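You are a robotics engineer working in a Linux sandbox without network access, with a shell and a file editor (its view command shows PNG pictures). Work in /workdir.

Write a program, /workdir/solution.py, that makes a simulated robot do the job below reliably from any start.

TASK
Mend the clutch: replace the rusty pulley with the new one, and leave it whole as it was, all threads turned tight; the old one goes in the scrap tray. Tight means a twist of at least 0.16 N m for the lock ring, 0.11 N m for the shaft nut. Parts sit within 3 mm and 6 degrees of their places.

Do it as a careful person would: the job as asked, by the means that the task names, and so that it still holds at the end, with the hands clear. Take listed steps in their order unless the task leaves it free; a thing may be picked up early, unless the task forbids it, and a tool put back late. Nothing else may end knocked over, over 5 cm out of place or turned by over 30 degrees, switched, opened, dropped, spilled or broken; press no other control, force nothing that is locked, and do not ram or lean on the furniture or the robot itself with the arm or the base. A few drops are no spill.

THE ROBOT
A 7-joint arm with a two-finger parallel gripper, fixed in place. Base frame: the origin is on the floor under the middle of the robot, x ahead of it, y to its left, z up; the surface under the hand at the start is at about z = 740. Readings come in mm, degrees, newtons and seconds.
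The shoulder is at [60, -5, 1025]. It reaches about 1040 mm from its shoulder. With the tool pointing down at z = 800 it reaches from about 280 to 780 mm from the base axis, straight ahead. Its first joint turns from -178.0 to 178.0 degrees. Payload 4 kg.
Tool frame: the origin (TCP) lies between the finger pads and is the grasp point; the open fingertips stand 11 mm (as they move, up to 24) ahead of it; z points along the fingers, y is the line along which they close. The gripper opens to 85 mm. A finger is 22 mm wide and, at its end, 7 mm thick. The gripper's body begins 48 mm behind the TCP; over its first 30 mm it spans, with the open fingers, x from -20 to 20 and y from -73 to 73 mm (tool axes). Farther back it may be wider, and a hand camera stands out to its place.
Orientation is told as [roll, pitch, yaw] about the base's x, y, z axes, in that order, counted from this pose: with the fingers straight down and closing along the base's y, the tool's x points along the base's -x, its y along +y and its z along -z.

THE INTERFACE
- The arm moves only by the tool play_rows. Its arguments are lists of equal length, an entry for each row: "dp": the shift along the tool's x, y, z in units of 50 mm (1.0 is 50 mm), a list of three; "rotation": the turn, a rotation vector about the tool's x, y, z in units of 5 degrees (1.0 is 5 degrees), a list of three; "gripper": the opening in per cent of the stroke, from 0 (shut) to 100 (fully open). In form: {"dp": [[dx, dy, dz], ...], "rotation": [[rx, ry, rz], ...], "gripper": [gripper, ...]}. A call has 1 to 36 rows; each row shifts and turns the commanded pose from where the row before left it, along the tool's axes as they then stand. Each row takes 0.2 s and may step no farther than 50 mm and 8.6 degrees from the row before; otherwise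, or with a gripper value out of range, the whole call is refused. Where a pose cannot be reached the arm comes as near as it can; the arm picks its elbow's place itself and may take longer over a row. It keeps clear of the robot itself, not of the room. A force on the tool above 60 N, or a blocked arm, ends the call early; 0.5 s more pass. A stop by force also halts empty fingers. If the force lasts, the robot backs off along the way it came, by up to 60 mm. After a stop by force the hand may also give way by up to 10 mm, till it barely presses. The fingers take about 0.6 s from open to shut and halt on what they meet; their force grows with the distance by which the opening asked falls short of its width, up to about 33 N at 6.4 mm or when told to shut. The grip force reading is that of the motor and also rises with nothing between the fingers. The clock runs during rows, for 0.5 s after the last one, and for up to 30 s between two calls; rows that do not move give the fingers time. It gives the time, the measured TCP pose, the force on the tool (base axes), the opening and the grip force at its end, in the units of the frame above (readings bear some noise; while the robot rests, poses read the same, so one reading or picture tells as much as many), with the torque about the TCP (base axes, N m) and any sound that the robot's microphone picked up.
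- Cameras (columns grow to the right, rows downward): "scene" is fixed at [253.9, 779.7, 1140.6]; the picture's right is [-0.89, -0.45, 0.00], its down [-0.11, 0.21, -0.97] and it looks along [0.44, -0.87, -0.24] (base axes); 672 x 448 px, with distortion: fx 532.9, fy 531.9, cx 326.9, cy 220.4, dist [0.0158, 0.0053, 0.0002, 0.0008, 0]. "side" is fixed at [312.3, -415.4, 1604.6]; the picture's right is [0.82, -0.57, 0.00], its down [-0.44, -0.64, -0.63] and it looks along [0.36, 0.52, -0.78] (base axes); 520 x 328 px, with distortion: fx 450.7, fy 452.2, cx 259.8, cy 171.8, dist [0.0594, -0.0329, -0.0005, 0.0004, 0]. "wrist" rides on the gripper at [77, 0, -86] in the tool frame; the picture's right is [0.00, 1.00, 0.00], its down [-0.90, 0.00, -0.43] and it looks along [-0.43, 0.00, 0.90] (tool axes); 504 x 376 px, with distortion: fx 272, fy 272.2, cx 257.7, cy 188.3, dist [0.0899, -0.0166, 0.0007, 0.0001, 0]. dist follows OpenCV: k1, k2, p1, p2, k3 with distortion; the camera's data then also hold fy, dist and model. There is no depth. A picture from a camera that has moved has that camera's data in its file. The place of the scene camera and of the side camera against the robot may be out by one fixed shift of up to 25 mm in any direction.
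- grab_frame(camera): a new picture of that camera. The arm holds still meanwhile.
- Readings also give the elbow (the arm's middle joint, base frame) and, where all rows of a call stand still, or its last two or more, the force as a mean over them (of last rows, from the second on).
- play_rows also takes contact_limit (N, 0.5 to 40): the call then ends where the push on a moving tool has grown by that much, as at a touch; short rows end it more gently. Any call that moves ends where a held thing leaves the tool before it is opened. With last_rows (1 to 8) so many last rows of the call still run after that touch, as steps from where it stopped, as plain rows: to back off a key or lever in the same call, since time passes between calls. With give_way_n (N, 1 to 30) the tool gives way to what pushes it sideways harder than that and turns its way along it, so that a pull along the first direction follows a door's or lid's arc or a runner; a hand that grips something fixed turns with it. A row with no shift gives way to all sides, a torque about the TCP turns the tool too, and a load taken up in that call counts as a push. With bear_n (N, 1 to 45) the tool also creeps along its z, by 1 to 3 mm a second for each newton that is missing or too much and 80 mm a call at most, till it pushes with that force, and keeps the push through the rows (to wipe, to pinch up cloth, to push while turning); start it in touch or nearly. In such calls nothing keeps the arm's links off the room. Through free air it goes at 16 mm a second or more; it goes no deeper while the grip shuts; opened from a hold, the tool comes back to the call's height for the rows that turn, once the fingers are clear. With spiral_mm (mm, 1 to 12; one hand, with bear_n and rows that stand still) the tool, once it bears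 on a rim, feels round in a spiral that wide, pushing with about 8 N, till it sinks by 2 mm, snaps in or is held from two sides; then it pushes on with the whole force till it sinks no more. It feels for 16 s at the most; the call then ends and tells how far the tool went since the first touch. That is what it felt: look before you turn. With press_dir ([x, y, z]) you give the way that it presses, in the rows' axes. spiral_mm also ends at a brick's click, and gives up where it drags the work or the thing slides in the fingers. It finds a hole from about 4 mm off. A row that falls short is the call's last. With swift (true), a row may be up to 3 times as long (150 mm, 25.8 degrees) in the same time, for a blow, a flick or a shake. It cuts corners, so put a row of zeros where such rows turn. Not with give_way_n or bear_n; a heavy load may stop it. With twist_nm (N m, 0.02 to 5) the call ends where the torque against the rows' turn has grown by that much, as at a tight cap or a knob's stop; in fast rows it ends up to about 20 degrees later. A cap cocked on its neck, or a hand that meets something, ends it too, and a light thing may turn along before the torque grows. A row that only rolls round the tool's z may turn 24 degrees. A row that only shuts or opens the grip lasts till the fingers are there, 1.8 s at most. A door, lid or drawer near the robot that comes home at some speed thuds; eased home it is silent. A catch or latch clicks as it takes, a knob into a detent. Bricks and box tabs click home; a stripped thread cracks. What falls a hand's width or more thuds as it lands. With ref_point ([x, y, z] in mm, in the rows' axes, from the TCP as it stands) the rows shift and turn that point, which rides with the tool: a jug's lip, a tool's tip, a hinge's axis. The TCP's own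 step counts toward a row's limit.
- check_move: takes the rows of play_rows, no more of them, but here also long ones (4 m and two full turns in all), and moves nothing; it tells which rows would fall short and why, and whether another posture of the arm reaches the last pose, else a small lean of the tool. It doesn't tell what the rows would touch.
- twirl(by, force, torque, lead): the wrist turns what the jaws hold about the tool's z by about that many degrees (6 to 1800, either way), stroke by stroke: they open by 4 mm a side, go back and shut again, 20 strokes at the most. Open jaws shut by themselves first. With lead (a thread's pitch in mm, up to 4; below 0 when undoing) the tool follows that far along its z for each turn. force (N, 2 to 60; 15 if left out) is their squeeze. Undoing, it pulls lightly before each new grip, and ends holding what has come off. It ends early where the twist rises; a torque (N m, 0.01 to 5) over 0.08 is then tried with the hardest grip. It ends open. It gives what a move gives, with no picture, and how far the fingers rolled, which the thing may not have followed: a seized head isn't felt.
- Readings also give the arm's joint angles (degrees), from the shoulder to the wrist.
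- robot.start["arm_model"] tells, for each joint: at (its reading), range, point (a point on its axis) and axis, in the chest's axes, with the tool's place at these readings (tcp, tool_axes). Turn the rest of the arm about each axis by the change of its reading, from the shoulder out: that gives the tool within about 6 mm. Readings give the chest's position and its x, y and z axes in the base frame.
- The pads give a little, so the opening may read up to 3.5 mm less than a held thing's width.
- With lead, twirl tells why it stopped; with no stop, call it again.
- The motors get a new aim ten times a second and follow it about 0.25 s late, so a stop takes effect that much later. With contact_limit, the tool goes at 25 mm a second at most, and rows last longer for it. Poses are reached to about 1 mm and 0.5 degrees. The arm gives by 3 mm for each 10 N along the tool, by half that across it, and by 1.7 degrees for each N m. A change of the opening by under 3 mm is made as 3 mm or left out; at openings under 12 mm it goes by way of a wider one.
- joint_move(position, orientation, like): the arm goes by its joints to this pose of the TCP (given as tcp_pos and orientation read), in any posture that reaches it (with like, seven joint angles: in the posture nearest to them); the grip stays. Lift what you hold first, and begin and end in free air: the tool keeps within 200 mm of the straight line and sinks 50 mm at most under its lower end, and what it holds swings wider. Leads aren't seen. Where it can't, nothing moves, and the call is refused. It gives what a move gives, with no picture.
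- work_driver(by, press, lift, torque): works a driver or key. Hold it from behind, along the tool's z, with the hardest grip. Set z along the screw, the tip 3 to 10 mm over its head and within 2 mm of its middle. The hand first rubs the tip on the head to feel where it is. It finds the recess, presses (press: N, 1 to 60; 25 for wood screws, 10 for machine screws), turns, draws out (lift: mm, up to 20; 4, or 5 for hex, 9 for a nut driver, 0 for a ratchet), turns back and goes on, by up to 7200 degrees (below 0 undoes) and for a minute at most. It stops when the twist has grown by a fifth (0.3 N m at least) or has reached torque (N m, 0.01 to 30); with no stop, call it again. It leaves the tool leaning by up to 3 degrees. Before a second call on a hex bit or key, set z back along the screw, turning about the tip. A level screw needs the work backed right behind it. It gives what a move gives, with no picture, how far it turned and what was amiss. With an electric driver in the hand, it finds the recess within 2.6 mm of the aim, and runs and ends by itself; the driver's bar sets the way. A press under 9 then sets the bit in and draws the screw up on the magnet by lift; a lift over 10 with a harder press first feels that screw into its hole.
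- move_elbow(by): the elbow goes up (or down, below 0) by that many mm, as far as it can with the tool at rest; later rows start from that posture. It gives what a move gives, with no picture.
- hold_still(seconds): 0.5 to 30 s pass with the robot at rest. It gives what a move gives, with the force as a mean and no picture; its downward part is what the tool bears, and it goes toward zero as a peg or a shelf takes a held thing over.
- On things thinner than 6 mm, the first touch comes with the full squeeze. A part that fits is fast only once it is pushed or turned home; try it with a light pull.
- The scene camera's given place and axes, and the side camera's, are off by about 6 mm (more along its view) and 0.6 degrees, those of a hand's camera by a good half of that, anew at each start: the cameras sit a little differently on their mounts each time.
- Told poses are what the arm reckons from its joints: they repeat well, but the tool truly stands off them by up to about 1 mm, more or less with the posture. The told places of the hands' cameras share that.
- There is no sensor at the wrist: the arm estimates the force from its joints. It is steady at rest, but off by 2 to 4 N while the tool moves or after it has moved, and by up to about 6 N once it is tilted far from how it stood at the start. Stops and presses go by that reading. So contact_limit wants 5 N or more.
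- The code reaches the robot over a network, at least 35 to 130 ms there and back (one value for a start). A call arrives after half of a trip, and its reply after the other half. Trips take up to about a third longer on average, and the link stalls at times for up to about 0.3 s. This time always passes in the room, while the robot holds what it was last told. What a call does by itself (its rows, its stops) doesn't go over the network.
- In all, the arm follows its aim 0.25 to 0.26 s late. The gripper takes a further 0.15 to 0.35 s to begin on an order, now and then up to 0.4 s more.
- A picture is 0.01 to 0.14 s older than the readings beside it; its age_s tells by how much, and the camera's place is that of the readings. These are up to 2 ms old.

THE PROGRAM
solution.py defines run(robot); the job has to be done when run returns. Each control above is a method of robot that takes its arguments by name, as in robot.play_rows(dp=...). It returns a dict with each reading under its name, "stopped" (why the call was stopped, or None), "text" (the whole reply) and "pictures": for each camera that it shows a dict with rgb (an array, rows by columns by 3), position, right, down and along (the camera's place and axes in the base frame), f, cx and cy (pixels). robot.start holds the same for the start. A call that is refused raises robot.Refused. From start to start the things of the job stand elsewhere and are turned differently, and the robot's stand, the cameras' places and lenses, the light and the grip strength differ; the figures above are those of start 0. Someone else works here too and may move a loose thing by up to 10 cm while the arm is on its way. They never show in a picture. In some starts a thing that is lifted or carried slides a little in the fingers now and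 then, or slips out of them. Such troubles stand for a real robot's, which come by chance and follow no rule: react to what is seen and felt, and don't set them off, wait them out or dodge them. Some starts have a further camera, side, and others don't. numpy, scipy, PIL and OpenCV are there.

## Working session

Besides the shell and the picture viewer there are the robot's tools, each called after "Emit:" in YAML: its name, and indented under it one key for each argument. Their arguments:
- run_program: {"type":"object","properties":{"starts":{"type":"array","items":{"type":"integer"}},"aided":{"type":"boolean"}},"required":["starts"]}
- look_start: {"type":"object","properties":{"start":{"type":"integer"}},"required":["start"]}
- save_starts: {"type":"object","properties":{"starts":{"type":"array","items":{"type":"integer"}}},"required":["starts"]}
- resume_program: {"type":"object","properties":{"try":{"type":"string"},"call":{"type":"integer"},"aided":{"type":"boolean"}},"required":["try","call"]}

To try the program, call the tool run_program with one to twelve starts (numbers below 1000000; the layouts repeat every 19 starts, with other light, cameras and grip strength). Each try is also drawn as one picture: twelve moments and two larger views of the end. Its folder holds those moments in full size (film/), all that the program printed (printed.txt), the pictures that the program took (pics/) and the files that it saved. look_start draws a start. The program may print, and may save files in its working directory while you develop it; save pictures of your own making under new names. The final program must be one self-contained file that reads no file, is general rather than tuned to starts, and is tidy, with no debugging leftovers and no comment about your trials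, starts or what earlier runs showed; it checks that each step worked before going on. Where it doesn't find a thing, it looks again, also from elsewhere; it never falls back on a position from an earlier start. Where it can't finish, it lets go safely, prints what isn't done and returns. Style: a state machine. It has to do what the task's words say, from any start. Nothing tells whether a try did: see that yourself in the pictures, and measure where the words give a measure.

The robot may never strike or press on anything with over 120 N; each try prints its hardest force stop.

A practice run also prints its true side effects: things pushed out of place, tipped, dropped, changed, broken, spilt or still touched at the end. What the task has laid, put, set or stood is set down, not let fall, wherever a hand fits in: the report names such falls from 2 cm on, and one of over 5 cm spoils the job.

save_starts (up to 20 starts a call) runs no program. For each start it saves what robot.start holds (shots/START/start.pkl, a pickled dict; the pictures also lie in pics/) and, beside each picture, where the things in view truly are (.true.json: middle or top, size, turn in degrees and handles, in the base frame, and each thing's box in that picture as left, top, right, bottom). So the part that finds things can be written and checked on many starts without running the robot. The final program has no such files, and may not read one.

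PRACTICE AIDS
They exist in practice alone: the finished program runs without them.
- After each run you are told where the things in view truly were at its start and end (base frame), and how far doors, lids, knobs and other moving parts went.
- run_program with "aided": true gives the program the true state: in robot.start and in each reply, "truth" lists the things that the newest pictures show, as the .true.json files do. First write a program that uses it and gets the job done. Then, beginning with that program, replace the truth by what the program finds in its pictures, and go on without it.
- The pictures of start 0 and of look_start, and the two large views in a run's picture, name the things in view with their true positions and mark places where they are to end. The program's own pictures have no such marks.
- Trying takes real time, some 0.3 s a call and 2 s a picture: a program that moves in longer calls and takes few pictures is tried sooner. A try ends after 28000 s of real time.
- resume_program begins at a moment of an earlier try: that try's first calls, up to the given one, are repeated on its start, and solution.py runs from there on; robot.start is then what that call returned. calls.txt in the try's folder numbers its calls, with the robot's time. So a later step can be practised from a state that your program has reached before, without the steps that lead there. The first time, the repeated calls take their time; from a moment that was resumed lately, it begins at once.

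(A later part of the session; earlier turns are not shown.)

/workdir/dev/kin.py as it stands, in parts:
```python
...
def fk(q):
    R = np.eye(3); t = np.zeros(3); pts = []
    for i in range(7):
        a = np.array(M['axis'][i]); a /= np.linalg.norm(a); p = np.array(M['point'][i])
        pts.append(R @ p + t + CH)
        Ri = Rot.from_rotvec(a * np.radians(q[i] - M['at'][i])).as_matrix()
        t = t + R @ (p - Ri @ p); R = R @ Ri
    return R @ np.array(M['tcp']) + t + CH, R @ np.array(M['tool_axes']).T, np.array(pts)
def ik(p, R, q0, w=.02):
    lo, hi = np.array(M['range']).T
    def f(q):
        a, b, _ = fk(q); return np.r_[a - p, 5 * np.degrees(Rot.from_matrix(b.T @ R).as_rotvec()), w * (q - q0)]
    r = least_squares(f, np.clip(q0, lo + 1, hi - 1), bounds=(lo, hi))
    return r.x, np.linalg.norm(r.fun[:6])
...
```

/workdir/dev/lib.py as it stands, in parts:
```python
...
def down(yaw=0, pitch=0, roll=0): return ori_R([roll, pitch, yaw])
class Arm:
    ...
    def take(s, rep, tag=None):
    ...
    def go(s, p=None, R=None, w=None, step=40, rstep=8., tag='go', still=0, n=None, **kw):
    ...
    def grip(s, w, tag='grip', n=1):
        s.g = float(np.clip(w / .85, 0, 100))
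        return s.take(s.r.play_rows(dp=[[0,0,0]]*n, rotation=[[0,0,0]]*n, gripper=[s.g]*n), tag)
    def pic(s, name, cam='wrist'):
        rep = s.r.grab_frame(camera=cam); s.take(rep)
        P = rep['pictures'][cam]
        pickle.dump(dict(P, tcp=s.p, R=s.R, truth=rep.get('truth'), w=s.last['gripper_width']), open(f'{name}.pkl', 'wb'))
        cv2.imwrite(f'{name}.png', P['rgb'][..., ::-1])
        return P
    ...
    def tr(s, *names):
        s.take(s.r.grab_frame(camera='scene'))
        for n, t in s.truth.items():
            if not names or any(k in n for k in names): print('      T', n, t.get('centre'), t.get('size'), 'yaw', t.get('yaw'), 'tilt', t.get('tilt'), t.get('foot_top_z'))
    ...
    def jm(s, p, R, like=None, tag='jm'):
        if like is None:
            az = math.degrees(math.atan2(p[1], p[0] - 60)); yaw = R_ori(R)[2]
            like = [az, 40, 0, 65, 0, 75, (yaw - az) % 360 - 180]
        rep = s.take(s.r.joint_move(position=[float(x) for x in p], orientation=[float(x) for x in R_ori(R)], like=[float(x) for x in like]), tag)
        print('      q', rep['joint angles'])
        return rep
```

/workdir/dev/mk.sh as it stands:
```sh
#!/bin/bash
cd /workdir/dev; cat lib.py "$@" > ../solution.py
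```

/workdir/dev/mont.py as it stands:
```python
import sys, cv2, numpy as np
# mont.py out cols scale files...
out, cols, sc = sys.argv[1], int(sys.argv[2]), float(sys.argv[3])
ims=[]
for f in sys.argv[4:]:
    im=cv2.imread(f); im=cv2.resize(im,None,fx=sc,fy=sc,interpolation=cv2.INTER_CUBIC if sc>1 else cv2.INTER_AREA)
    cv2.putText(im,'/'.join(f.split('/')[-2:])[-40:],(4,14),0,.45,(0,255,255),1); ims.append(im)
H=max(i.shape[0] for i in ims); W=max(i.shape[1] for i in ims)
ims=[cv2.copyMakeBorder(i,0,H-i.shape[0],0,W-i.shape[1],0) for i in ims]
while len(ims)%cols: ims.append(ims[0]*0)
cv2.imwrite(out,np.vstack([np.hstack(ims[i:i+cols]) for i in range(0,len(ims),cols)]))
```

Emit:
resume_program:
  try: "006_start0"
  call: 97
  aided: true

```text
start 0: the program ran to its end; ended at 491 s after 38 calls; force stops 0; side effects: none; picture: runs/009_start0/film.png
truly, at the start (base frame, mm): new pulley middle [725.0, 283.0, 762.0], turned 34.0 degrees; drive plate middle [661.0, 30.0, 893.0], turned -90.0 degrees; shaft nut middle [661.0, 30.0, 911.0], turned -90.0 degrees; rusty pulley middle [661.0, 30.0, 866.0], turned -90.0 degrees; scrap tray top [681.0, -185.0, 753.0], turned -90.0 degrees
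truly, at the end (base frame, mm): new pulley middle [725.0, 283.0, 762.0], turned 34.0 degrees; drive plate middle [480.0, -90.0, 760.0], turned -90.0 degrees; lock ring middle [541.0, 221.0, 753.0], turned 90.0 degrees; shaft nut middle [562.0, 151.0, 753.0], turned 30.0 degrees; rusty pulley middle [662.0, 30.0, 866.0], turned -89.0 degrees; scrap tray top [681.0, -185.0, 753.0], turned -90.0 degrees; small compressor middle [662.0, 30.0, 833.0], turned -90.0 degrees; clutch repair board middle [646.0, 30.0, 744.0], turned -90.0 degrees; scrap tray middle [681.0, -185.0, 763.0], turned -90.0 degrees; clutch leaflet middle [911.0, 30.0, 873.0], turned -90.0 degrees
=== trial 5 860
[go] t=457.5 p=[622.7, 29.7, 860.6] o=[-0.1, -0.1, -179.8] F=[-0.4, -1.0, 2.1] T=[-0.03, 0.12, 0.07] w=85.1 gf=0.1 stop=None
[go] t=461.4 p=[629.2, 30.1, 860.2] o=[0.0, -0.4, -180.0] F=[-0.3, -0.2, 2.3] T=[-0.08, 0.24, 0.02] w=85.1 gf=0.2 stop=stopped in row 17: the force on the tool changed by as much as was asked; the commanded pose now lies on the row's line, as far along as the tool got
      T rusty pulley [661.0, 30.0, 866.0] [96.0, 96.0, 26.0] yaw -90.0 tilt 0 [853.0, 879.0]
[grip] t=463.5 p=[621.6, 30.2, 861.3] o=[0.2, -0.7, 179.9] F=[-15.2, -1.0, 8.3] T=[-0.14, 0.22, 0.07] w=75.2 gf=32.3 stop=None
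      T rusty pulley [661.0, 30.0, 866.0] [96.0, 96.0, 26.0] yaw -91.0 tilt 0 [853.0, 879.0]
[go] t=465.6 p=[621.7, 30.1, 861.5] o=[0.1, -0.8, 179.9] F=[-12.6, -1.1, 1.9] T=[-0.05, 0.26, 0.08] w=75.2 gf=31.9 stop=None
      T rusty pulley [661.0, 30.0, 866.0] [96.0, 96.0, 26.0] yaw -91.0 tilt 0 [853.0, 879.0]
[go] t=467.7 p=[621.2, 30.0, 862.5] o=[0.0, -1.2, 179.8] F=[-11.8, -0.1, -4.8] T=[-0.11, 0.11, -0.03] w=74.1 gf=27.9 stop=None
      T rusty pulley [661.0, 30.0, 866.0] [96.0, 96.0, 26.0] yaw -91.0 tilt 0 [853.0, 879.0]
      T rusty pulley [661.0, 30.0, 866.0] [96.0, 96.0, 26.0] yaw -90.0 tilt 0 [853.0, 879.0]
=== trial 9 860
[go] t=475.3 p=[623.4, 30.2, 860.1] o=[0.0, 0.0, -179.8] F=[0.8, -1.8, 2.2] T=[0.25, 0.19, 0.13] w=84.7 gf=0.0 stop=None
[go] t=479.6 p=[629.2, 29.9, 860.0] o=[0.1, -0.4, -179.8] F=[-0.3, -0.6, 3.0] T=[-0.07, 0.19, 0.09] w=85.1 gf=1.1 stop=stopped in row 18: the force on the tool changed by as much as was asked; the commanded pose now lies on the row's line, as far along as the tool got
      T rusty pulley [661.0, 30.0, 866.0] [96.0, 96.0, 26.0] yaw -90.0 tilt 0 [853.0, 879.0]
[grip] t=481.8 p=[623.5, 30.2, 861.0] o=[0.0, -0.8, 179.8] F=[-12.4, -2.3, 6.0] T=[0.29, 0.33, 0.17] w=77.1 gf=30.5 stop=None
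      T rusty pulley [662.0, 30.0, 866.0] [96.0, 96.0, 26.0] yaw -90.0 tilt 0 [853.0, 879.0]
[go] t=483.8 p=[623.5, 30.2, 861.2] o=[-0.1, -0.9, 179.8] F=[-9.8, -1.9, -0.9] T=[0.18, 0.34, 0.02] w=77.1 gf=30.7 stop=None
      T rusty pulley [662.0, 30.0, 866.0] [96.0, 96.0, 26.0] yaw -90.0 tilt 0 [853.0, 879.0]
[go] t=486.4 p=[621.2, 30.2, 862.7] o=[0.0, -1.3, 179.8] F=[-13.5, -1.4, -5.1] T=[0.2, 0.25, 0.01] w=73.7 gf=32.2 stop=None
      T rusty pulley [662.0, 30.0, 866.0] [96.0, 96.0, 26.0] yaw -90.0 tilt 0 [853.0, 879.0]
      T rusty pulley [662.0, 30.0, 866.0] [96.0, 96.0, 26.0] yaw -89.0 tilt 0 [853.0, 879.0]
```

```bash
cd /workdir/runs/009*; cut -c1-175 printed.txt
```

```text
[go] t=445.0 p=[518.9, 100.7, 1020.2] o=[-0.1, 0.1, 0.2] F=[1.5, 0.2, 1.3] T=[0.13, 0.25, 0.03] w=85.1 gf=0.0 stop=None
[jm] t=453.6 p=[560.0, 30.2, 1020.1] o=[0.0, 0.0, -179.8] F=[-1.3, 0.0, 1.9] T=[0.16, -0.13, 0.05] w=85.1 gf=0.1 stop=None
      q [0.4, 27.6, -4.7, 75.0, 2.2, 77.4, -4.9]
=== trial 5 860
[go] t=457.5 p=[622.7, 29.7, 860.6] o=[-0.1, -0.1, -179.8] F=[-0.4, -1.0, 2.1] T=[-0.03, 0.12, 0.07] w=85.1 gf=0.1 stop=None
[go] t=461.4 p=[629.2, 30.1, 860.2] o=[0.0, -0.4, -180.0] F=[-0.3, -0.2, 2.3] T=[-0.08, 0.24, 0.02] w=85.1 gf=0.2 stop=stopped in row 17: the force on the tool changed by as m
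      T rusty pulley [661.0, 30.0, 866.0] [96.0, 96.0, 26.0] yaw -90.0 tilt 0 [853.0, 879.0]
[grip] t=463.5 p=[621.6, 30.2, 861.3] o=[0.2, -0.7, 179.9] F=[-15.2, -1.0, 8.3] T=[-0.14, 0.22, 0.07] w=75.2 gf=32.3 stop=None
      T rusty pulley [661.0, 30.0, 866.0] [96.0, 96.0, 26.0] yaw -91.0 tilt 0 [853.0, 879.0]
[go] t=465.6 p=[621.7, 30.1, 861.5] o=[0.1, -0.8, 179.9] F=[-12.6, -1.1, 1.9] T=[-0.05, 0.26, 0.08] w=75.2 gf=31.9 stop=None
      T rusty pulley [661.0, 30.0, 866.0] [96.0, 96.0, 26.0] yaw -91.0 tilt 0 [853.0, 879.0]
[go] t=467.7 p=[621.2, 30.0, 862.5] o=[0.0, -1.2, 179.8] F=[-11.8, -0.1, -4.8] T=[-0.11, 0.11, -0.03] w=74.1 gf=27.9 stop=None
      T rusty pulley [661.0, 30.0, 866.0] [96.0, 96.0, 26.0] yaw -91.0 tilt 0 [853.0, 879.0]
      T rusty pulley [661.0, 30.0, 866.0] [96.0, 96.0, 26.0] yaw -90.0 tilt 0 [853.0, 879.0]
=== trial 9 860
[go] t=475.3 p=[623.4, 30.2, 860.1] o=[0.0, 0.0, -179.8] F=[0.8, -1.8, 2.2] T=[0.25, 0.19, 0.13] w=84.7 gf=0.0 stop=None
[go] t=479.6 p=[629.2, 29.9, 860.0] o=[0.1, -0.4, -179.8] F=[-0.3, -0.6, 3.0] T=[-0.07, 0.19, 0.09] w=85.1 gf=1.1 stop=stopped in row 18: the force on the tool changed by as m
      T rusty pulley [661.0, 30.0, 866.0] [96.0, 96.0, 26.0] yaw -90.0 tilt 0 [853.0, 879.0]
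[grip] t=481.8 p=[623.5, 30.2, 861.0] o=[0.0, -0.8, 179.8] F=[-12.4, -2.3, 6.0] T=[0.29, 0.33, 0.17] w=77.1 gf=30.5 stop=None
      T rusty pulley [662.0, 30.0, 866.0] [96.0, 96.0, 26.0] yaw -90.0 tilt 0 [853.0, 879.0]
[go] t=483.8 p=[623.5, 30.2, 861.2] o=[-0.1, -0.9, 179.8] F=[-9.8, -1.9, -0.9] T=[0.18, 0.34, 0.02] w=77.1 gf=30.7 stop=None
      T rusty pulley [662.0, 30.0, 866.0] [96.0, 96.0, 26.0] yaw -90.0 tilt 0 [853.0, 879.0]
[go] t=486.4 p=[621.2, 30.2, 862.7] o=[0.0, -1.3, 179.8] F=[-13.5, -1.4, -5.1] T=[0.2, 0.25, 0.01] w=73.7 gf=32.2 stop=None
      T rusty pulley [662.0, 30.0, 866.0] [96.0, 96.0, 26.0] yaw -90.0 tilt 0 [853.0, 879.0]
      T rusty pulley [662.0, 30.0, 866.0] [96.0, 96.0, 26.0] yaw -89.0 tilt 0 [853.0, 879.0]
```

```bash
cd /workdir/dev; cat >> lib.py <<'EOF'
def tip(w): return 24 - 57 * (1 - math.cos(math.asin((w / 2 - 5.2) / 57))) * .94
def level(az, up=0, side=1):
    a, u = math.radians(az), math.radians(up)
    z = np.array([math.cos(a) * math.cos(u), math.sin(a) * math.cos(u), math.sin(u)])
    x = side * np.array([-math.sin(a), math.cos(a), 0])
    return np.stack([x, np.cross(z, x), z], 1)
EOF
python3 - <<'EOF'
from kin import *
np.set_printoptions(precision=0,suppress=True)
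for C in ([611,-120],[611,30],[661,30],[711,-20],[661,180]):
  for az in (0,25,-25,60,-60,90,-90):
    R=level(az); p=np.r_[C,866]-R[:,2]*68
    best=[]
    for q0 in ([0,50,0,120,0,-80,90],[0,50,0,120,0,-80,-90],[az/3,60,0,90,-az,-60,90],[az/3,60,0,90,az,-60,90]):
        q,e=ik(p,R,np.array(q0,float)); best.append((e>.3,np.abs(q-q0).sum(),q,e))
    b=min(best,key=lambda t:t[:2]); print(C,az,b[2],round(b[3],1),'wrist',fk(b[2])[2][5],'elbow',fk(b[2])[2][3])
EOF
cat > e8.py <<'EOF'
def run(robot):
    a = Arm(robot)
    C = np.array([661, 30, 0.]); H = level(0); d = np.array([-1., 0, 0])
    a.go([520, 100, 1020]); a.jm([540, 30, 1000], H, like=[0, 30, 0, 120, 0, -60, 90])
    w = 45; t = tip(w)
    a.go(C + (60 + t) * d + [0, 0, 880], H, w=w, still=2); print(a.last['joint angles'])
    for zp in (858, 853, 852, 851, 849, 846, 840):
        print('=== pad z', zp)
        a.go(C + (54 + t) * d + [0, 0, zp + w / 2], H, still=3, tag=None)
        a.go(C + (54 + t) * d + [0, 0, zp + w / 2], H, still=3)
        a.go(C + (36 + t) * d + [0, 0, zp + w / 2], H, step=.6, contact_limit=5); a.pic(f'a{zp}')
        print('   tip r', C[0] - a.p[0] - t, 'pad z', a.p[2] - w / 2); a.tr('rusty')
        a.go(a.p + 10 * d, tag=None)
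EOF
./mk.sh e8.py
```

```text
[611, -120] 0 [ -40.   79.   -5.  141.   45. -117.  121.] 0.0 wrist [ 234. -120.  866.] elbow [ 372. -271. 1105.]
[611, -120] 25 [ -36.   71.   22.  120.   71. -113.   92.] 0.0 wrist [ 269. -280.  866.] elbow [ 379. -240. 1158.]
[611, -120] -25 [  15.   79.    5.  141.  -45. -117.   59.] 0.0 wrist [269.  39. 866.] elbow [ 460.  102. 1108.]
[611, -120] 60 [ -41.   76.   19.   73.   95. -114.   62.] 0.0 wrist [ 422. -447.  866.] elbow [ 365. -274. 1122.]
[611, -120] -60 [ 24.  69.  -8. 107. -86. -97.  95.] 0.0 wrist [422. 207. 866.] elbow [ 422.  153. 1176.]
[611, -120] 90 [ -50.  101.  -72.   18.  175. -117.   18.] 26.4 wrist [ 580. -483.  875.] elbow [ 321. -322.  954.]
[611, -120] -90 [  21.   79.   -8.   63. -104. -110.  124.] 0.0 wrist [611. 257. 866.] elbow [ 446.  145. 1109.]
[611, 30] 0 [ -45.  118.  -55.  145.   45. -107. -175.] 0.0 wrist [234.  30. 866.] elbow [ 321. -271.  835.]
[611, 30] 25 [ -22.   75.   11.  136.   58. -117.  109.] 0.0 wrist [ 269. -130.  866.] elbow [ 435. -159. 1131.]
[611, 30] -25 [  29.   74.  -15.  130.  -64. -114.   77.] 0.0 wrist [269. 189. 866.] elbow [ 415.  191. 1144.]
[611, 30] 60 [ -31.   70.   13.   97.   92. -103.   78.] 0.0 wrist [ 422. -297.  866.] elbow [ 398. -207. 1166.]
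[611, 30] -60 [  35.   73.  -15.   88.  -95. -107.  108.] 0.0 wrist [422. 357. 866.] elbow [ 392.  227. 1151.]
[611, 30] 90 [ -29.   83.    8.   49.  106. -117.   48.] 0.0 wrist [ 611. -347.  866.] elbow [ 421. -210. 1076.]
[611, 30] -90 [  39.   88.    9.   35. -120. -117.  143.] 0.1 wrist [611. 407. 866.] elbow [ 391.  260. 1035.]
[661, 30] 0 [  28.   80.   23.  140.  -25. -117.   53.] 0.0 wrist [284.  30. 866.] elbow [ 429.  191. 1094.]
[661, 30] 25 [ -17.   72.   12.  129.   49. -112.   98.] 0.0 wrist [ 319. -130.  866.] elbow [ 442. -120. 1155.]
[661, 30] -25 [  24.   72.  -15.  124.  -56. -110.   86.] 0.0 wrist [319. 189. 866.] elbow [ 428.  154. 1159.]
[661, 30] 60 [ -28.   72.   12.   89.   88. -102.   70.] 0.0 wrist [ 472. -297.  866.] elbow [ 409. -194. 1156.]
[661, 30] -60 [  33.   75.  -14.   80.  -90. -105.  116.] 0.0 wrist [472. 357. 866.] elbow [ 403.  215. 1138.]
[661, 30] 90 [ -29.   90.    4.   29.  102. -117.   34.] 0.0 wrist [ 661. -347.  866.] elbow [ 425. -210. 1021.]
[661, 30] -90 [  39.  100.   69.   11. -169. -117.  165.] 7.6 wrist [651. 404. 868.] elbow [386. 255. 947.]
[711, -20] 0 [  -3.   72.    2.  132.    4. -114.   90.] 0.0 wrist [334. -20. 866.] elbow [ 460.  -25. 1154.]
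[711, -20] 25 [ -19.   69.   15.  118.   50. -105.   86.] 0.0 wrist [ 369. -180.  866.] elbow [ 431. -134. 1171.]
[711, -20] -25 [  15.   70.  -11.  121.  -45. -105.   90.] 0.0 wrist [369. 139. 866.] elbow [ 443.   98. 1169.]
[711, -20] 60 [ -30.   76.   14.   72.   86. -103.   57.] 0.0 wrist [ 522. -347.  866.] elbow [ 411. -209. 1126.]
[711, -20] -60 [  27.   75.  -11.   77.  -85. -100.  119.] 0.0 wrist [522. 307. 866.] elbow [ 423.  181. 1137.]
[711, -20] 90 [ -32.  101.    2.    2.   96. -117.   15.] 32.0 wrist [ 669. -384.  876.] elbow [ 407. -226.  946.]
[711, -20] -90 [  29.  102.  -48.    2.  -49. -117.  164.] 17.6 wrist [687. 351. 872.] elbow [425. 192. 940.]
[661, 180] 0 [  26.   73.  -15.  129.  -33. -116.   90.] 0.0 wrist [284. 180. 866.] elbow [ 424.  173. 1147.]
[661, 180] 25 [   6.   73.    2.  134.   22. -116.   98.] 0.0 wrist [319.  20. 866.] elbow [ 462.   36. 1146.]
[661, 180] -25 [  41.   71.  -16.  105.  -70. -103.  100.] 0.0 wrist [319. 339. 866.] elbow [ 363.  256. 1166.]
[661, 180] 60 [-17.  69.   4. 103.  78. -92.  81.] 0.0 wrist [ 472. -147.  866.] elbow [ 434. -118. 1177.]
[661, 180] -60 [  45.   85.  -17.   48.  -89. -114.  135.] 0.0 wrist [472. 507. 866.] elbow [ 362.  291. 1066.]
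[661, 180] 90 [ -16.   81.    6.   56.   99. -106.   48.] 0.0 wrist [ 661. -197.  866.] elbow [ 458. -119. 1093.]
[661, 180] -90 [  51.   98.   74.   12. -175. -117.  165.] 78.3 wrist [567. 511. 891.] elbow [331. 315. 958.]
```

Emit:
resume_program:
  try: "006_start0"
  call: 97
  aided: true

```text
start 0: the program crashed; ended at 445 s after 2 calls; force stops 0; side effects: none; picture: runs/010_start0/film.png
truly, at the start (base frame, mm): new pulley middle [725.0, 283.0, 762.0], turned 34.0 degrees; drive plate middle [661.0, 30.0, 893.0], turned -90.0 degrees; shaft nut middle [661.0, 30.0, 911.0], turned -90.0 degrees; rusty pulley middle [661.0, 30.0, 866.0], turned -90.0 degrees; scrap tray top [681.0, -185.0, 753.0], turned -90.0 degrees
truly, at the end (base frame, mm): new pulley middle [725.0, 283.0, 762.0], turned 34.0 degrees; drive plate middle [480.0, -91.0, 760.0], turned -90.0 degrees; lock ring middle [540.0, 221.0, 753.0], turned 90.0 degrees; shaft nut middle [561.0, 151.0, 753.0], turned 30.0 degrees; rusty pulley middle [661.0, 30.0, 866.0], turned -90.0 degrees; scrap tray top [681.0, -185.0, 753.0], turned -90.0 degrees; small compressor middle [661.0, 30.0, 833.0], turned -90.0 degrees; clutch repair board middle [646.0, 30.0, 744.0], turned -90.0 degrees; scrap tray middle [681.0, -185.0, 763.0], turned -90.0 degrees; clutch leaflet middle [911.0, 30.0, 873.0], turned -90.0 degrees
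[go] t=445.0 p=[518.9, 100.7, 1020.2] o=[-0.1, 0.1, 0.2] F=[1.5, 0.2, 1.3] T=[0.13, 0.25, 0.03] w=85.1 gf=0.0 stop=None
Traceback (most recent call last):
  File "solution.py", line 78, in run
    a.go([520, 100, 1020]); a.jm([540, 30, 1000], H, like=[0, 30, 0, 120, 0, -60, 90])
                            ~~~~^^^^^^^^^^^^^^^^^^^^^^^^^^^^^^^^^^^^^^^^^^^^^^^^^^^^^^
  File "solution.py", line 66, in jm
    rep = s.take(s.r.joint_move(position=[float(x) for x in p], orientation=[float(x) for x in R_ori(R)], like=[float(x) for x in like]), tag)
                 ~~~~~~~~~~~~~~^^^^^^^^^^^^^^^^^^^^^^^^^^^^^^^^^^^^^^^^^^^^^^^^^^^^^^^^^^^^^^^^^^^^^^^^^^^^^^^^^^^^^^^^^^^^^^^^^^^^^^^^^
Refused: it found no way there; nothing moved
```

```bash
cd /workdir/runs/010*; cut -c1-175 printed.txt | head -12;  python3 /workdir/dev/mont.py /tmp/a.png 3 1.2 a858.png a852.png a851.png a849.png a846.png film/11*
```

```text
[go] t=445.0 p=[518.9, 100.7, 1020.2] o=[-0.1, 0.1, 0.2] F=[1.5, 0.2, 1.3] T=[0.13, 0.25, 0.03] w=85.1 gf=0.0 stop=None
Traceback (most recent call last):
  File "solution.py", line 78, in run
    a.go([520, 100, 1020]); a.jm([540, 30, 1000], H, like=[0, 30, 0, 120, 0, -60, 90])
                            ~~~~^^^^^^^^^^^^^^^^^^^^^^^^^^^^^^^^^^^^^^^^^^^^^^^^^^^^^^
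  File "solution.py", line 66, in jm
    rep = s.take(s.r.joint_move(position=[float(x) for x in p], orientation=[float(x) for x in R_ori(R)], like=[float(x) for x in like]), tag)
Traceback (most recent call last):
  File "/workdir/dev/mont.py", line 6, in <module>
    im=cv2.imread(f); im=cv2.resize(im,None,fx=sc,fy=sc,interpolation=cv2.INTER_CUBIC if sc>1 else cv2.INTER_AREA)
                         ~~~~~~~~~~^^^^^^^^^^^^^^^^^^^^^^^^^^^^^^^^^^^^^^^^^^^^^^^^^^^^^^^^^^^^^^^^^^^^^^^^^^^^^^^
cv2.error: OpenCV(4.12.0) /io/opencv/modules/imgproc/src/resize.cpp:4208: error: (-215:Assertion failed) !ssize.empty() in function 'resize'
```

View /tmp/a.png

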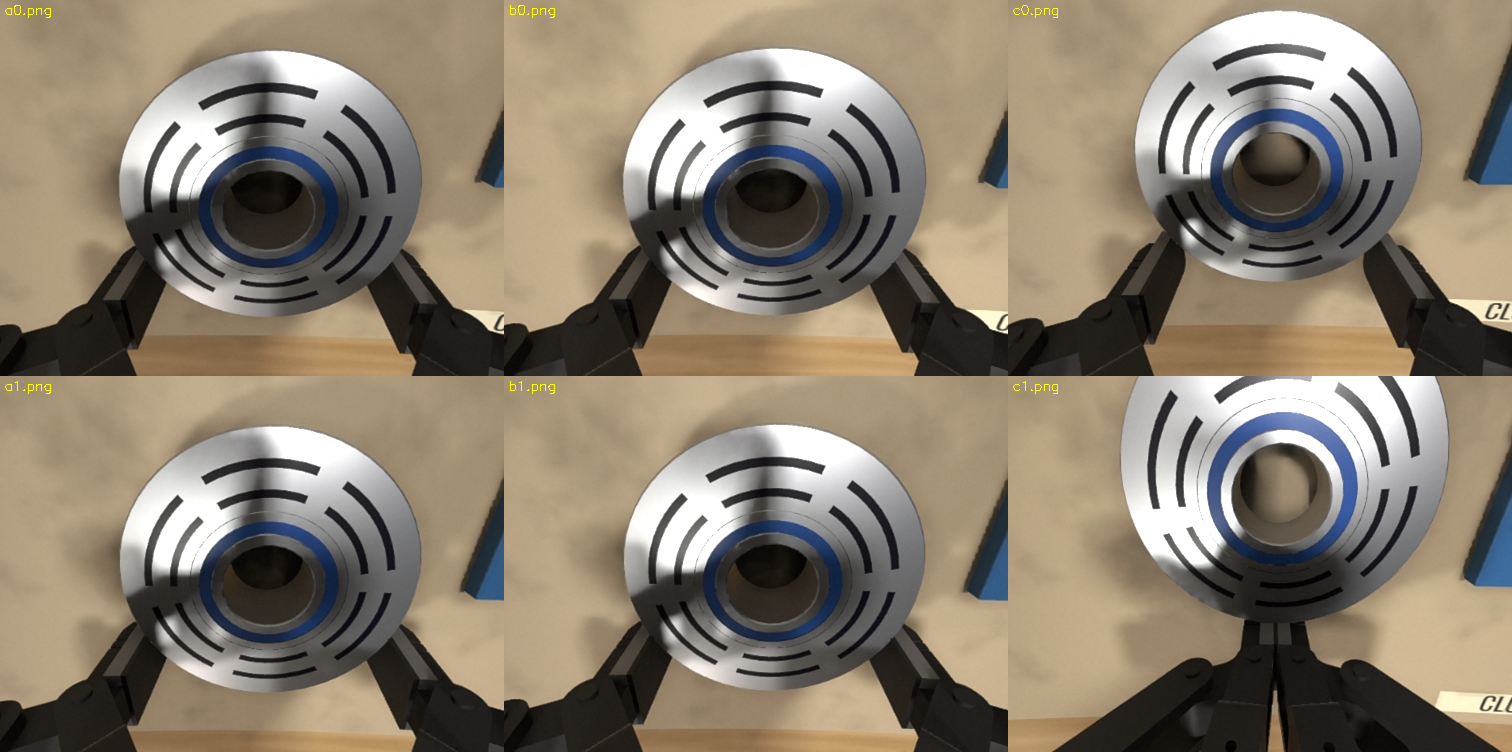

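```bash
cd /workdir/dev; cat > e8.py <<'EOF'
def run(robot):
    a = Arm(robot)
    C = np.array([661, 30, 0.]); H = level(68, side=-1); d = -H[:, 2]
    a.go([520, 100, 1020]); a.jm([600, -80, 1000], down(158))
    w = 45; t = tip(w)
    a.go(C + (80 + t) * d + [0, 0, 940], H, w=w, still=2); print(a.last['joint angles'])
    a.go(C + (60 + t) * d + [0, 0, 880], H, w=w, still=2); print(a.last['joint angles'])
    for zp in (858, 853, 852, 851, 849, 846):
        print('=== pad z', zp)
        a.go(C + (54 + t) * d + [0, 0, zp + w / 2], H, still=3, tag=None)
        a.go(C + (54 + t) * d + [0, 0, zp + w / 2], H, still=3)
        a.go(C + (36 + t) * d + [0, 0, zp + w / 2], H, step=.6, contact_limit=5); a.pic(f'a{zp}')
        print('   tip r', (a.p - C) @ d - t, 'pad z', a.p[2] - w / 2); a.tr('rusty')
        a.go(a.p + 10 * d, tag=None)
EOF
./mk.sh e8.py; rm /tmp/a.png
```

```text
(no output)
```

Emit:
resume_program:
  try: "006_start0"
  call: 97
  aided: true

```text
start 0: the program ran to its end; ended at 503 s after 40 calls; force stops 0; side effects: none; picture: runs/011_start0/film.png
truly, at the start (base frame, mm): new pulley middle [725.0, 283.0, 762.0], turned 34.0 degrees; drive plate middle [661.0, 30.0, 893.0], turned -90.0 degrees; shaft nut middle [661.0, 30.0, 911.0], turned -90.0 degrees; rusty pulley middle [661.0, 30.0, 866.0], turned -90.0 degrees; scrap tray top [681.0, -185.0, 753.0], turned -90.0 degrees
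truly, at the end (base frame, mm): new pulley middle [725.0, 283.0, 762.0], turned 34.0 degrees; drive plate middle [480.0, -90.0, 760.0], turned -90.0 degrees; lock ring middle [540.0, 221.0, 753.0], turned 90.0 degrees; shaft nut middle [561.0, 151.0, 753.0], turned 30.0 degrees; rusty pulley middle [661.0, 31.0, 866.0], turned -90.0 degrees; scrap tray top [681.0, -185.0, 753.0], turned -90.0 degrees; small compressor middle [661.0, 30.0, 833.0], turned -90.0 degrees; clutch repair board middle [646.0, 30.0, 744.0], turned -90.0 degrees; scrap tray middle [681.0, -185.0, 763.0], turned -90.0 degrees; clutch leaflet middle [911.0, 30.0, 873.0], turned -90.0 degrees
0.5, 0.9] T=[-0.26, 0.08, -0.12] w=45.2 gf=0.1 stop=stopped in row 14: the force on the tool changed by as much as was asked; the commanded pose now lies on the row's line, as far along as the tool got
   tip r 47.829876790787296 pad z 853.2
      T rusty pulley [661.0, 30.0, 866.0] [96.0, 96.0, 26.0] yaw -90.0 tilt 0 [853.0, 879.0]
=== pad z 852
[go] t=475.8 p=[632.7, -39.7, 873.9] o=[-90.0, 0.1, 157.9] F=[-0.7, 3.4, 1.6] T=[-0.54, 0.31, -0.01] w=45.2 gf=0.0 stop=None
[go] t=479.4 p=[634.9, -34.1, 874.3] o=[-90.0, 0.1, 157.9] F=[-1.9, 2.4, 1.4] T=[-0.59, 0.21, -0.13] w=45.2 gf=0.3 stop=stopped in row 15: the force on the tool changed by as much as was asked; the commanded pose now lies on the row's line, as far along as the tool got
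   tip r 47.737158405330604 pad z 851.8
      T rusty pulley [661.0, 30.0, 866.0] [96.0, 96.0, 26.0] yaw -90.0 tilt 0 [853.0, 879.0]
=== pad z 851
[go] t=482.9 p=[632.8, -40.4, 873.2] o=[-90.0, 0.1, 157.9] F=[-0.2, 0.3, 2.3] T=[-0.63, 0.23, 0.22] w=45.2 gf=0.0 stop=None
[go] t=487.1 p=[635.6, -34.2, 873.4] o=[-89.7, 0.1, 157.8] F=[-0.4, 1.9, 1.3] T=[-0.45, 0.28, -0.07] w=45.2 gf=0.1 stop=stopped in row 18: the force on the tool changed by as much as was asked; the commanded pose now lies on the row's line, as far along as the tool got
   tip r 47.567652175396134 pad z 850.9
      T rusty pulley [661.0, 30.0, 866.0] [96.0, 96.0, 26.0] yaw -90.0 tilt 0 [853.0, 879.0]
=== pad z 849
[go] t=490.8 p=[633.0, -40.1, 872.1] o=[-90.3, 0.2, 158.0] F=[-0.3, 3.1, 2.2] T=[-0.42, 0.34, -0.22] w=45.2 gf=0.1 stop=None
[go] t=494.4 p=[635.0, -34.4, 872.6] o=[-89.9, -0.1, 158.1] F=[-2.6, 2.1, 1.3] T=[-0.4, 0.34, -0.54] w=45.2 gf=0.0 stop=stopped in row 15: the force on the tool changed by as much as was asked; the commanded pose now lies on the row's line, as far along as the tool got
   tip r 47.97785290235906 pad z 850.1
      T rusty pulley [661.0, 31.0, 866.0] [96.0, 96.0, 26.0] yaw -90.0 tilt 0 [853.0, 879.0]
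=== pad z 846
[go] t=498.2 p=[633.1, -39.8, 868.3] o=[-90.3, 0.2, 158.0] F=[-1.1, 1.3, 1.4] T=[-0.27, 0.35, -0.34] w=45.2 gf=0.0 stop=None
[go] t=502.3 p=[634.9, -34.2, 868.0] o=[-90.1, 0.2, 158.0] F=[-0.7, 0.8, 1.7] T=[-0.43, 0.34, -0.1] w=45.2 gf=0.3 stop=stopped in row 18: the force on the tool changed by as much as was asked; the commanded pose now lies on the row's line, as far along as the tool got
   tip r 47.829876790787296 pad z 845.5
      T rusty pulley [661.0, 31.0, 866.0] [96.0, 96.0, 26.0] yaw -90.0 tilt 0 [853.0, 879.0]
```

```bash
cd /workdir/runs/011*; cut -c1-175 printed.txt | head -16;  python3 /workdir/dev/mont.py /tmp/a.png 3 1.1 a858.png a852.png a851.png a849.png a846.png film/11*
```

```text
[go] t=445.0 p=[518.9, 100.7, 1020.2] o=[-0.1, 0.1, 0.2] F=[1.5, 0.2, 1.3] T=[0.13, 0.25, 0.03] w=85.1 gf=0.0 stop=None
[jm] t=454.1 p=[600.2, -80.2, 999.9] o=[0.0, 0.0, 158.2] F=[0.5, 0.4, 3.4] T=[-0.08, 0.14, 0.07] w=85.1 gf=0.1 stop=None
      q [-10.3, 34.6, -3.2, 66.9, 1.8, 78.6, -14.5]
[go] t=457.4 p=[623.8, -64.0, 940.3] o=[-90.0, -0.1, 157.9] F=[-1.2, 1.7, 1.4] T=[-0.47, 0.18, -0.17] w=45.2 gf=0.0 stop=None
[-57.0, 73.2, -37.2, 77.2, -50.8, 76.4, 44.2]
[go] t=458.8 p=[630.2, -46.2, 879.8] o=[-89.9, -0.1, 157.9] F=[0.0, 1.9, 1.8] T=[-0.29, 0.22, -0.02] w=45.2 gf=0.0 stop=None
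[-54.7, 79.6, -36.1, 75.6, -50.0, 74.1, 48.8]
=== pad z 858
[go] t=461.4 p=[632.7, -39.7, 880.5] o=[-89.9, -0.1, 158.3] F=[-0.4, 2.8, 1.7] T=[-0.37, 0.21, -0.13] w=45.2 gf=0.0 stop=None
[go] t=465.0 p=[635.5, -34.0, 880.4] o=[-89.8, -0.1, 158.3] F=[-1.4, 0.8, 1.2] T=[-0.24, 0.08, -0.06] w=45.2 gf=0.1 stop=stopped in row 15: the force on the tool changed by as
   tip r 47.41967606382438 pad z 857.9
      T rusty pulley [661.0, 30.0, 866.0] [96.0, 96.0, 26.0] yaw -90.0 tilt 0 [853.0, 879.0]
=== pad z 853
[go] t=468.7 p=[632.3, -40.0, 876.0] o=[-90.2, 0.2, 157.8] F=[-0.9, 3.1, 1.5] T=[-0.26, 0.13, -0.09] w=45.2 gf=0.0 stop=None
[go] t=472.3 p=[634.9, -34.2, 875.7] o=[-90.2, 0.2, 157.9] F=[-2.1, -0.5, 0.9] T=[-0.26, 0.08, -0.12] w=45.2 gf=0.1 stop=stopped in row 14: the force on the tool changed by as
   tip r 47.829876790787296 pad z 853.2
```

View /tmp/a.png

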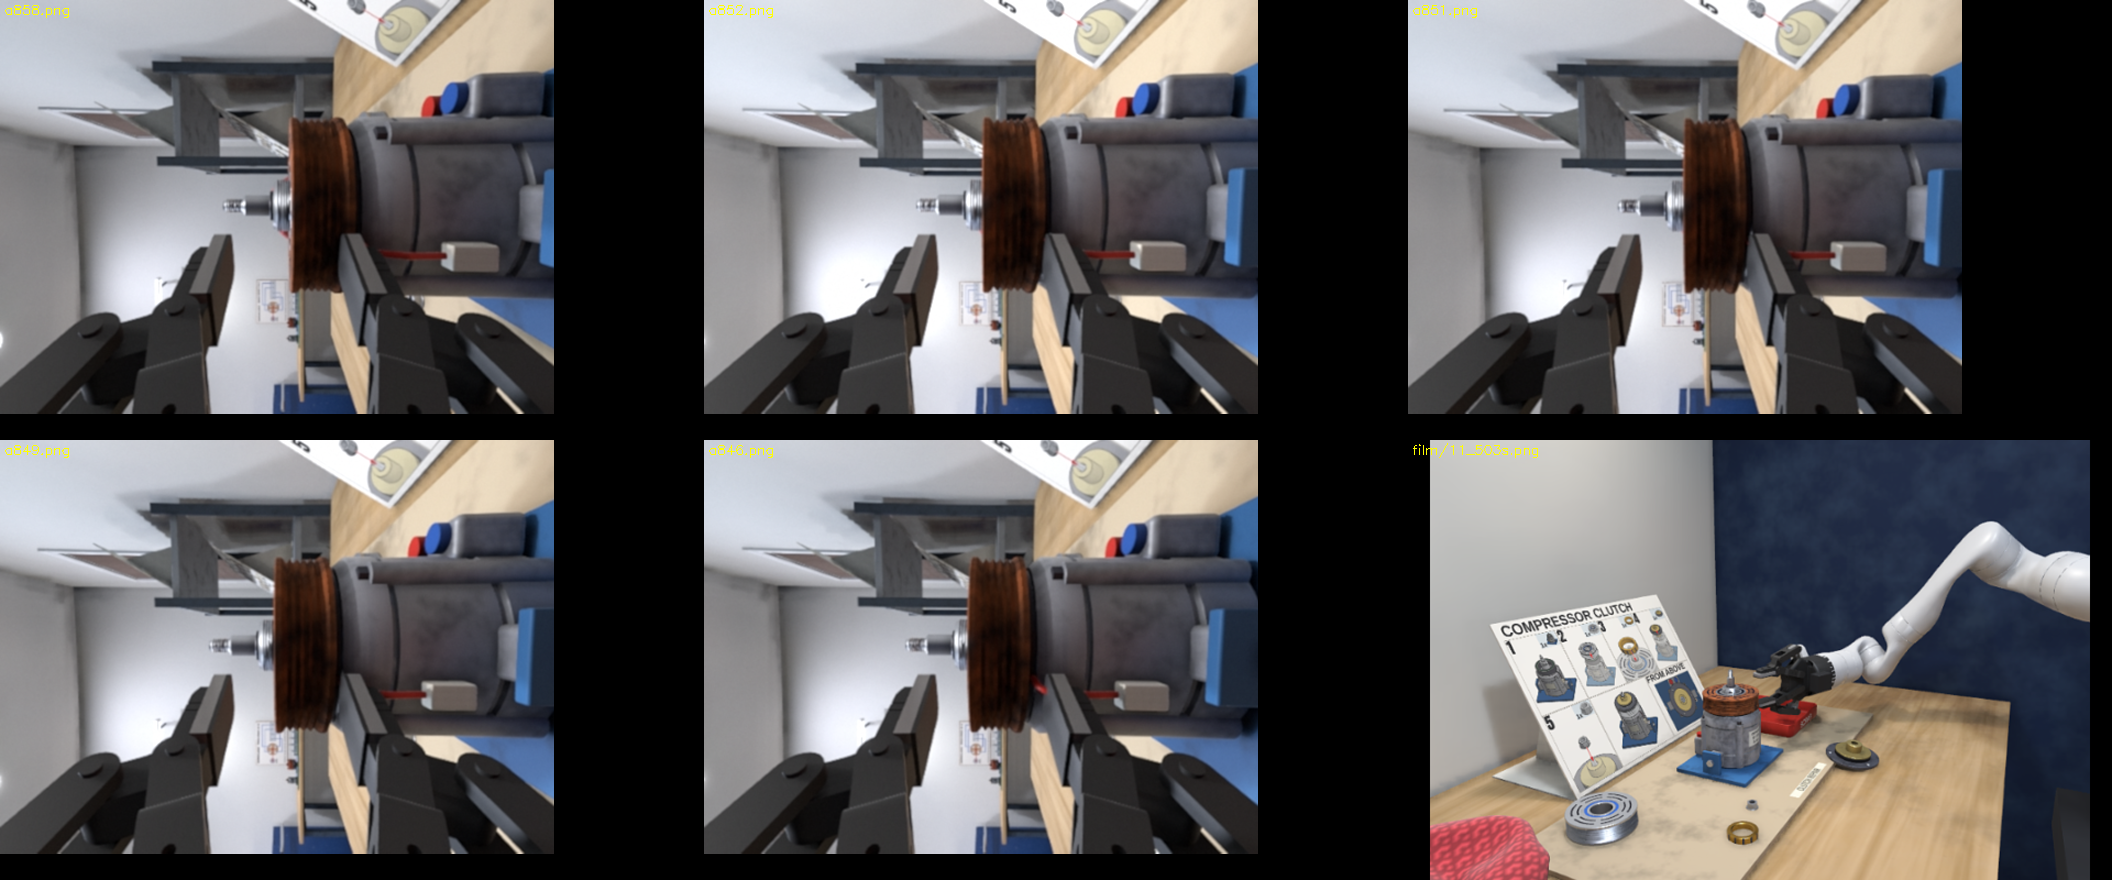

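```bash
cd /workdir/dev; cat > e9.py <<'EOF'
def run(robot):
    a = Arm(robot)
    def N():
        a.take(robot.grab_frame(camera='scene')); t = a.truth['new pulley']; a.t = t
        return np.array(t['centre'], float) * [1, 1, 0]
    n = N()
    a.jm([500, 200, 1000], down(180))
    # wall grip
    Y = down(180); c = n + [0, 31, 0]
    a.go(c + [0, 0, 830], Y, w=50, still=2); a.go(c + [0, 0, 776], Y, still=3, step=10); a.pic('w0')
    a.grip(0, n=3); a.pic('w1')
    a.go(a.p + [0, 0, 20], step=2, still=4); a.tr('new'); a.take(robot.hold_still(seconds=2), 'hold'); a.pic('w2')
    a.go(a.p + [0, 0, -10], step=2, still=4); a.take(robot.hold_still(seconds=2), 'hold')
    a.go(a.p + [0, 0, 60], step=8, still=4); a.go(None, down(180, 0, 50), still=3); a.pic('w3', 'scene'); a.tr('new')
    a.go(None, down(180, 0, -60), still=3); a.pic('w4', 'scene'); a.tr('new')
    a.go(c + [-20, 40, 800], Y); a.go(c + [-20, 40, 770], Y, step=2, contact_limit=6); a.grip(50)
    a.go(a.p + [0, 0, 10], step=2, still=4); a.take(robot.hold_still(seconds=2), 'hold')
    a.go(a.p + [0, 0, 60]); n = N()
    for k in range(16):
        rel = 3 * k
        yaw = a.t['yaw'] + rel
        want = 90 if k % 2 else 270
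        yaw += 90 * round((want - yaw) / 90)
        Y = down(yaw); d = -Y[:, 0]
        a.go(None, down(180), tag=None)
        a.go(n + 40 * d + [0, 0, 830], Y, w=85, still=2, tag=None)
        a.go(n + 40 * d + [0, 0, 763], Y, still=2, tag=None)
        r0 = a.go(n + 26 * d + [0, 0, 763], Y, step=1, still=3, tag=None); n = N(); off = (a.p - n) @ d; y0 = a.t['yaw']
        r1 = a.grip(79, n=3, tag=None); n = N(); off1 = (a.p - n) @ d
        r2 = a.go(a.p + [0, 0, 12], step=1, still=3, tag=None); n = N()
        print(f"rel {(yaw - y0) % 90:.0f} off {off:.1f} push {np.array(r0['force']) @ d:.1f} | off {off1:.1f} w {r1['gripper_width']} gf {r1['gripper_force']} | w {r2['gripper_width']} gf {r2['gripper_force']} Fz {r2['force'][2]} z {a.t['foot_top_z']} tilt {a.t['tilt']}")
        if r2['gripper_force'] > 5: a.go(a.p - [0, 0, 11], step=2, still=1, tag=None)
        a.grip(85, tag=None); a.go(a.p + 8 * d, tag=None); a.go(a.p + [0, 0, 60], tag=None); n = N()
EOF
./mk.sh e9.py
```

```text
(no output)
```

Emit:
run_program:
  starts: [6]
  aided: true

```text
start 6: the program ran to its end; ended at 361 s after 235 calls; force stops 0; side effects: none; picture: runs/012_start6/film.png
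truly, at the start (base frame, mm): new pulley middle [591.0, 187.0, 762.0], turned 126.0 degrees; drive plate middle [661.0, 30.0, 893.0], turned -90.0 degrees; shaft nut middle [661.0, 30.0, 911.0], turned -90.0 degrees; rusty pulley middle [661.0, 30.0, 866.0], turned -90.0 degrees; scrap tray top [681.0, -185.0, 753.0], turned -90.0 degrees
truly, at the end (base frame, mm): new pulley middle [563.0, 219.0, 762.0], turned 128.0 degrees; drive plate middle [661.0, 30.0, 893.0], turned -90.0 degrees; shaft nut middle [661.0, 30.0, 911.0], turned -90.0 degrees; rusty pulley middle [661.0, 30.0, 866.0], turned -90.0 degrees; scrap tray top [681.0, -185.0, 753.0], turned -90.0 degrees; small compressor middle [661.0, 30.0, 833.0], turned -90.0 degrees; clutch repair board middle [646.0, 30.0, 744.0], turned -90.0 degrees; clutch leaflet middle [911.0, 30.0, 873.0], turned -90.0 degrees
.0] yaw 145.0 tilt 59 [752.0, 880.0]
[go] t=40.0 p=[570.3, 258.5, 798.8] o=[-1.5, -0.7, 179.9] F=[-1.2, 0.6, -7.0] T=[0.09, 0.0, -0.06] w=36.7 gf=39.1 stop=None
[go] t=43.4 p=[571.5, 257.6, 776.6] o=[-0.2, -0.1, 179.9] F=[-1.9, 1.5, -3.9] T=[-0.01, -0.19, 0.04] w=36.7 gf=38.8 stop=stopped in row 14: the force on the tool changed by as much as was asked; the commanded pose now lies on the row's line, as far along as the tool got
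[grip] t=44.4 p=[571.7, 257.6, 777.0] o=[-0.2, 0.0, 179.8] F=[-2.3, 0.7, 0.8] T=[-0.06, -0.14, -0.09] w=50.4 gf=0.1 stop=None
[go] t=46.8 p=[571.3, 257.4, 786.1] o=[-0.2, -0.1, 179.8] F=[-0.6, 1.1, -2.1] T=[-0.1, 0.0, -0.14] w=50.4 gf=0.1 stop=None
[hold] t=49.3 p=[571.3, 257.4, 786.1] o=[-0.2, -0.1, 179.8] F=[-0.7, 0.9, -1.8] T=[-0.06, 0.0, -0.13] w=50.4 gf=0.1 stop=None
[go] t=50.3 p=[571.2, 257.1, 846.4] o=[-0.2, 0.0, 179.8] F=[-0.7, 1.7, 0.2] T=[-0.24, -0.28, -0.13] w=50.4 gf=0.1 stop=None
rel 0 off 31.0 push 4.6 | off 37.8 w 77.6 gf 0.1 | w 79.9 gf 0.1 Fz -0.6 z [749.0, 775.0] tilt 0
rel 3 off 32.0 push 6.5 | off 35.6 w 79.9 gf 1.7 | w 79.9 gf 0.2 Fz -1.6 z [749.0, 775.0] tilt 0
rel 6 off 30.8 push 1.4 | off 36.0 w 80.8 gf 20.5 | w 75.2 gf 0.3 Fz -2.3 z [749.0, 775.0] tilt 0
rel 10 off 31.5 push 5.1 | off 36.9 w 80.8 gf 17.1 | w 75.6 gf 0.7 Fz 0.1 z [749.0, 775.0] tilt 0
rel 12 off 30.3 push 3.6 | off 33.4 w 82.4 gf 18.6 | w 79.2 gf 0.1 Fz 0.7 z [749.0, 775.0] tilt 0
rel 15 off 30.5 push 3.8 | off 36.3 w 80.8 gf 18.1 | w 69.7 gf 0.4 Fz 0.2 z [749.0, 775.0] tilt 0
rel 19 off 31.8 push 5.8 | off 36.1 w 79.6 gf 1.0 | w 79.6 gf 0.0 Fz -2.2 z [749.0, 775.0] tilt 0
rel 21 off 31.1 push 5.2 | off 37.5 w 77.6 gf 9.3 | w 80.5 gf 0.1 Fz -1.9 z [749.0, 775.0] tilt 0
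rel 24 off 31.5 push 4.8 | off 36.2 w 79.6 gf 0.4 | w 79.6 gf 0.0 Fz 0.4 z [749.0, 775.0] tilt 0
rel 27 off 31.5 push 3.6 | off 37.7 w 78.5 gf 1.9 | w 77.9 gf 0.0 Fz -0.4 z [749.0, 775.0] tilt 0
rel 30 off 30.7 push 5.3 | off 36.3 w 80.8 gf 17.7 | w 79.2 gf 0.1 Fz -2.1 z [749.0, 775.0] tilt 0
rel 32 off 31.8 push 3.4 | off 35.9 w 81.2 gf 17.6 | w 70.0 gf 0.6 Fz -1.3 z [749.0, 775.0] tilt 0
rel 36 off 30.9 push 3.6 | off 36.0 w 80.8 gf 17.9 | w 75.2 gf 0.0 Fz -2.3 z [749.0, 775.0] tilt 0
rel 38 off 31.1 push 4.8 | off 36.7 w 81.2 gf 21.3 | w 79.2 gf 0.1 Fz -1.2 z [749.0, 775.0] tilt 0
rel 43 off 32.0 push 3.6 | off 35.9 w 79.9 gf 0.5 | w 79.6 gf 0.0 Fz -0.7 z [749.0, 775.0] tilt 0
rel 45 off 32.1 push 6.4 | off 35.3 w 80.5 gf 2.0 | w 77.6 gf 0.0 Fz -1.0 z [749.0, 775.0] tilt 0
```

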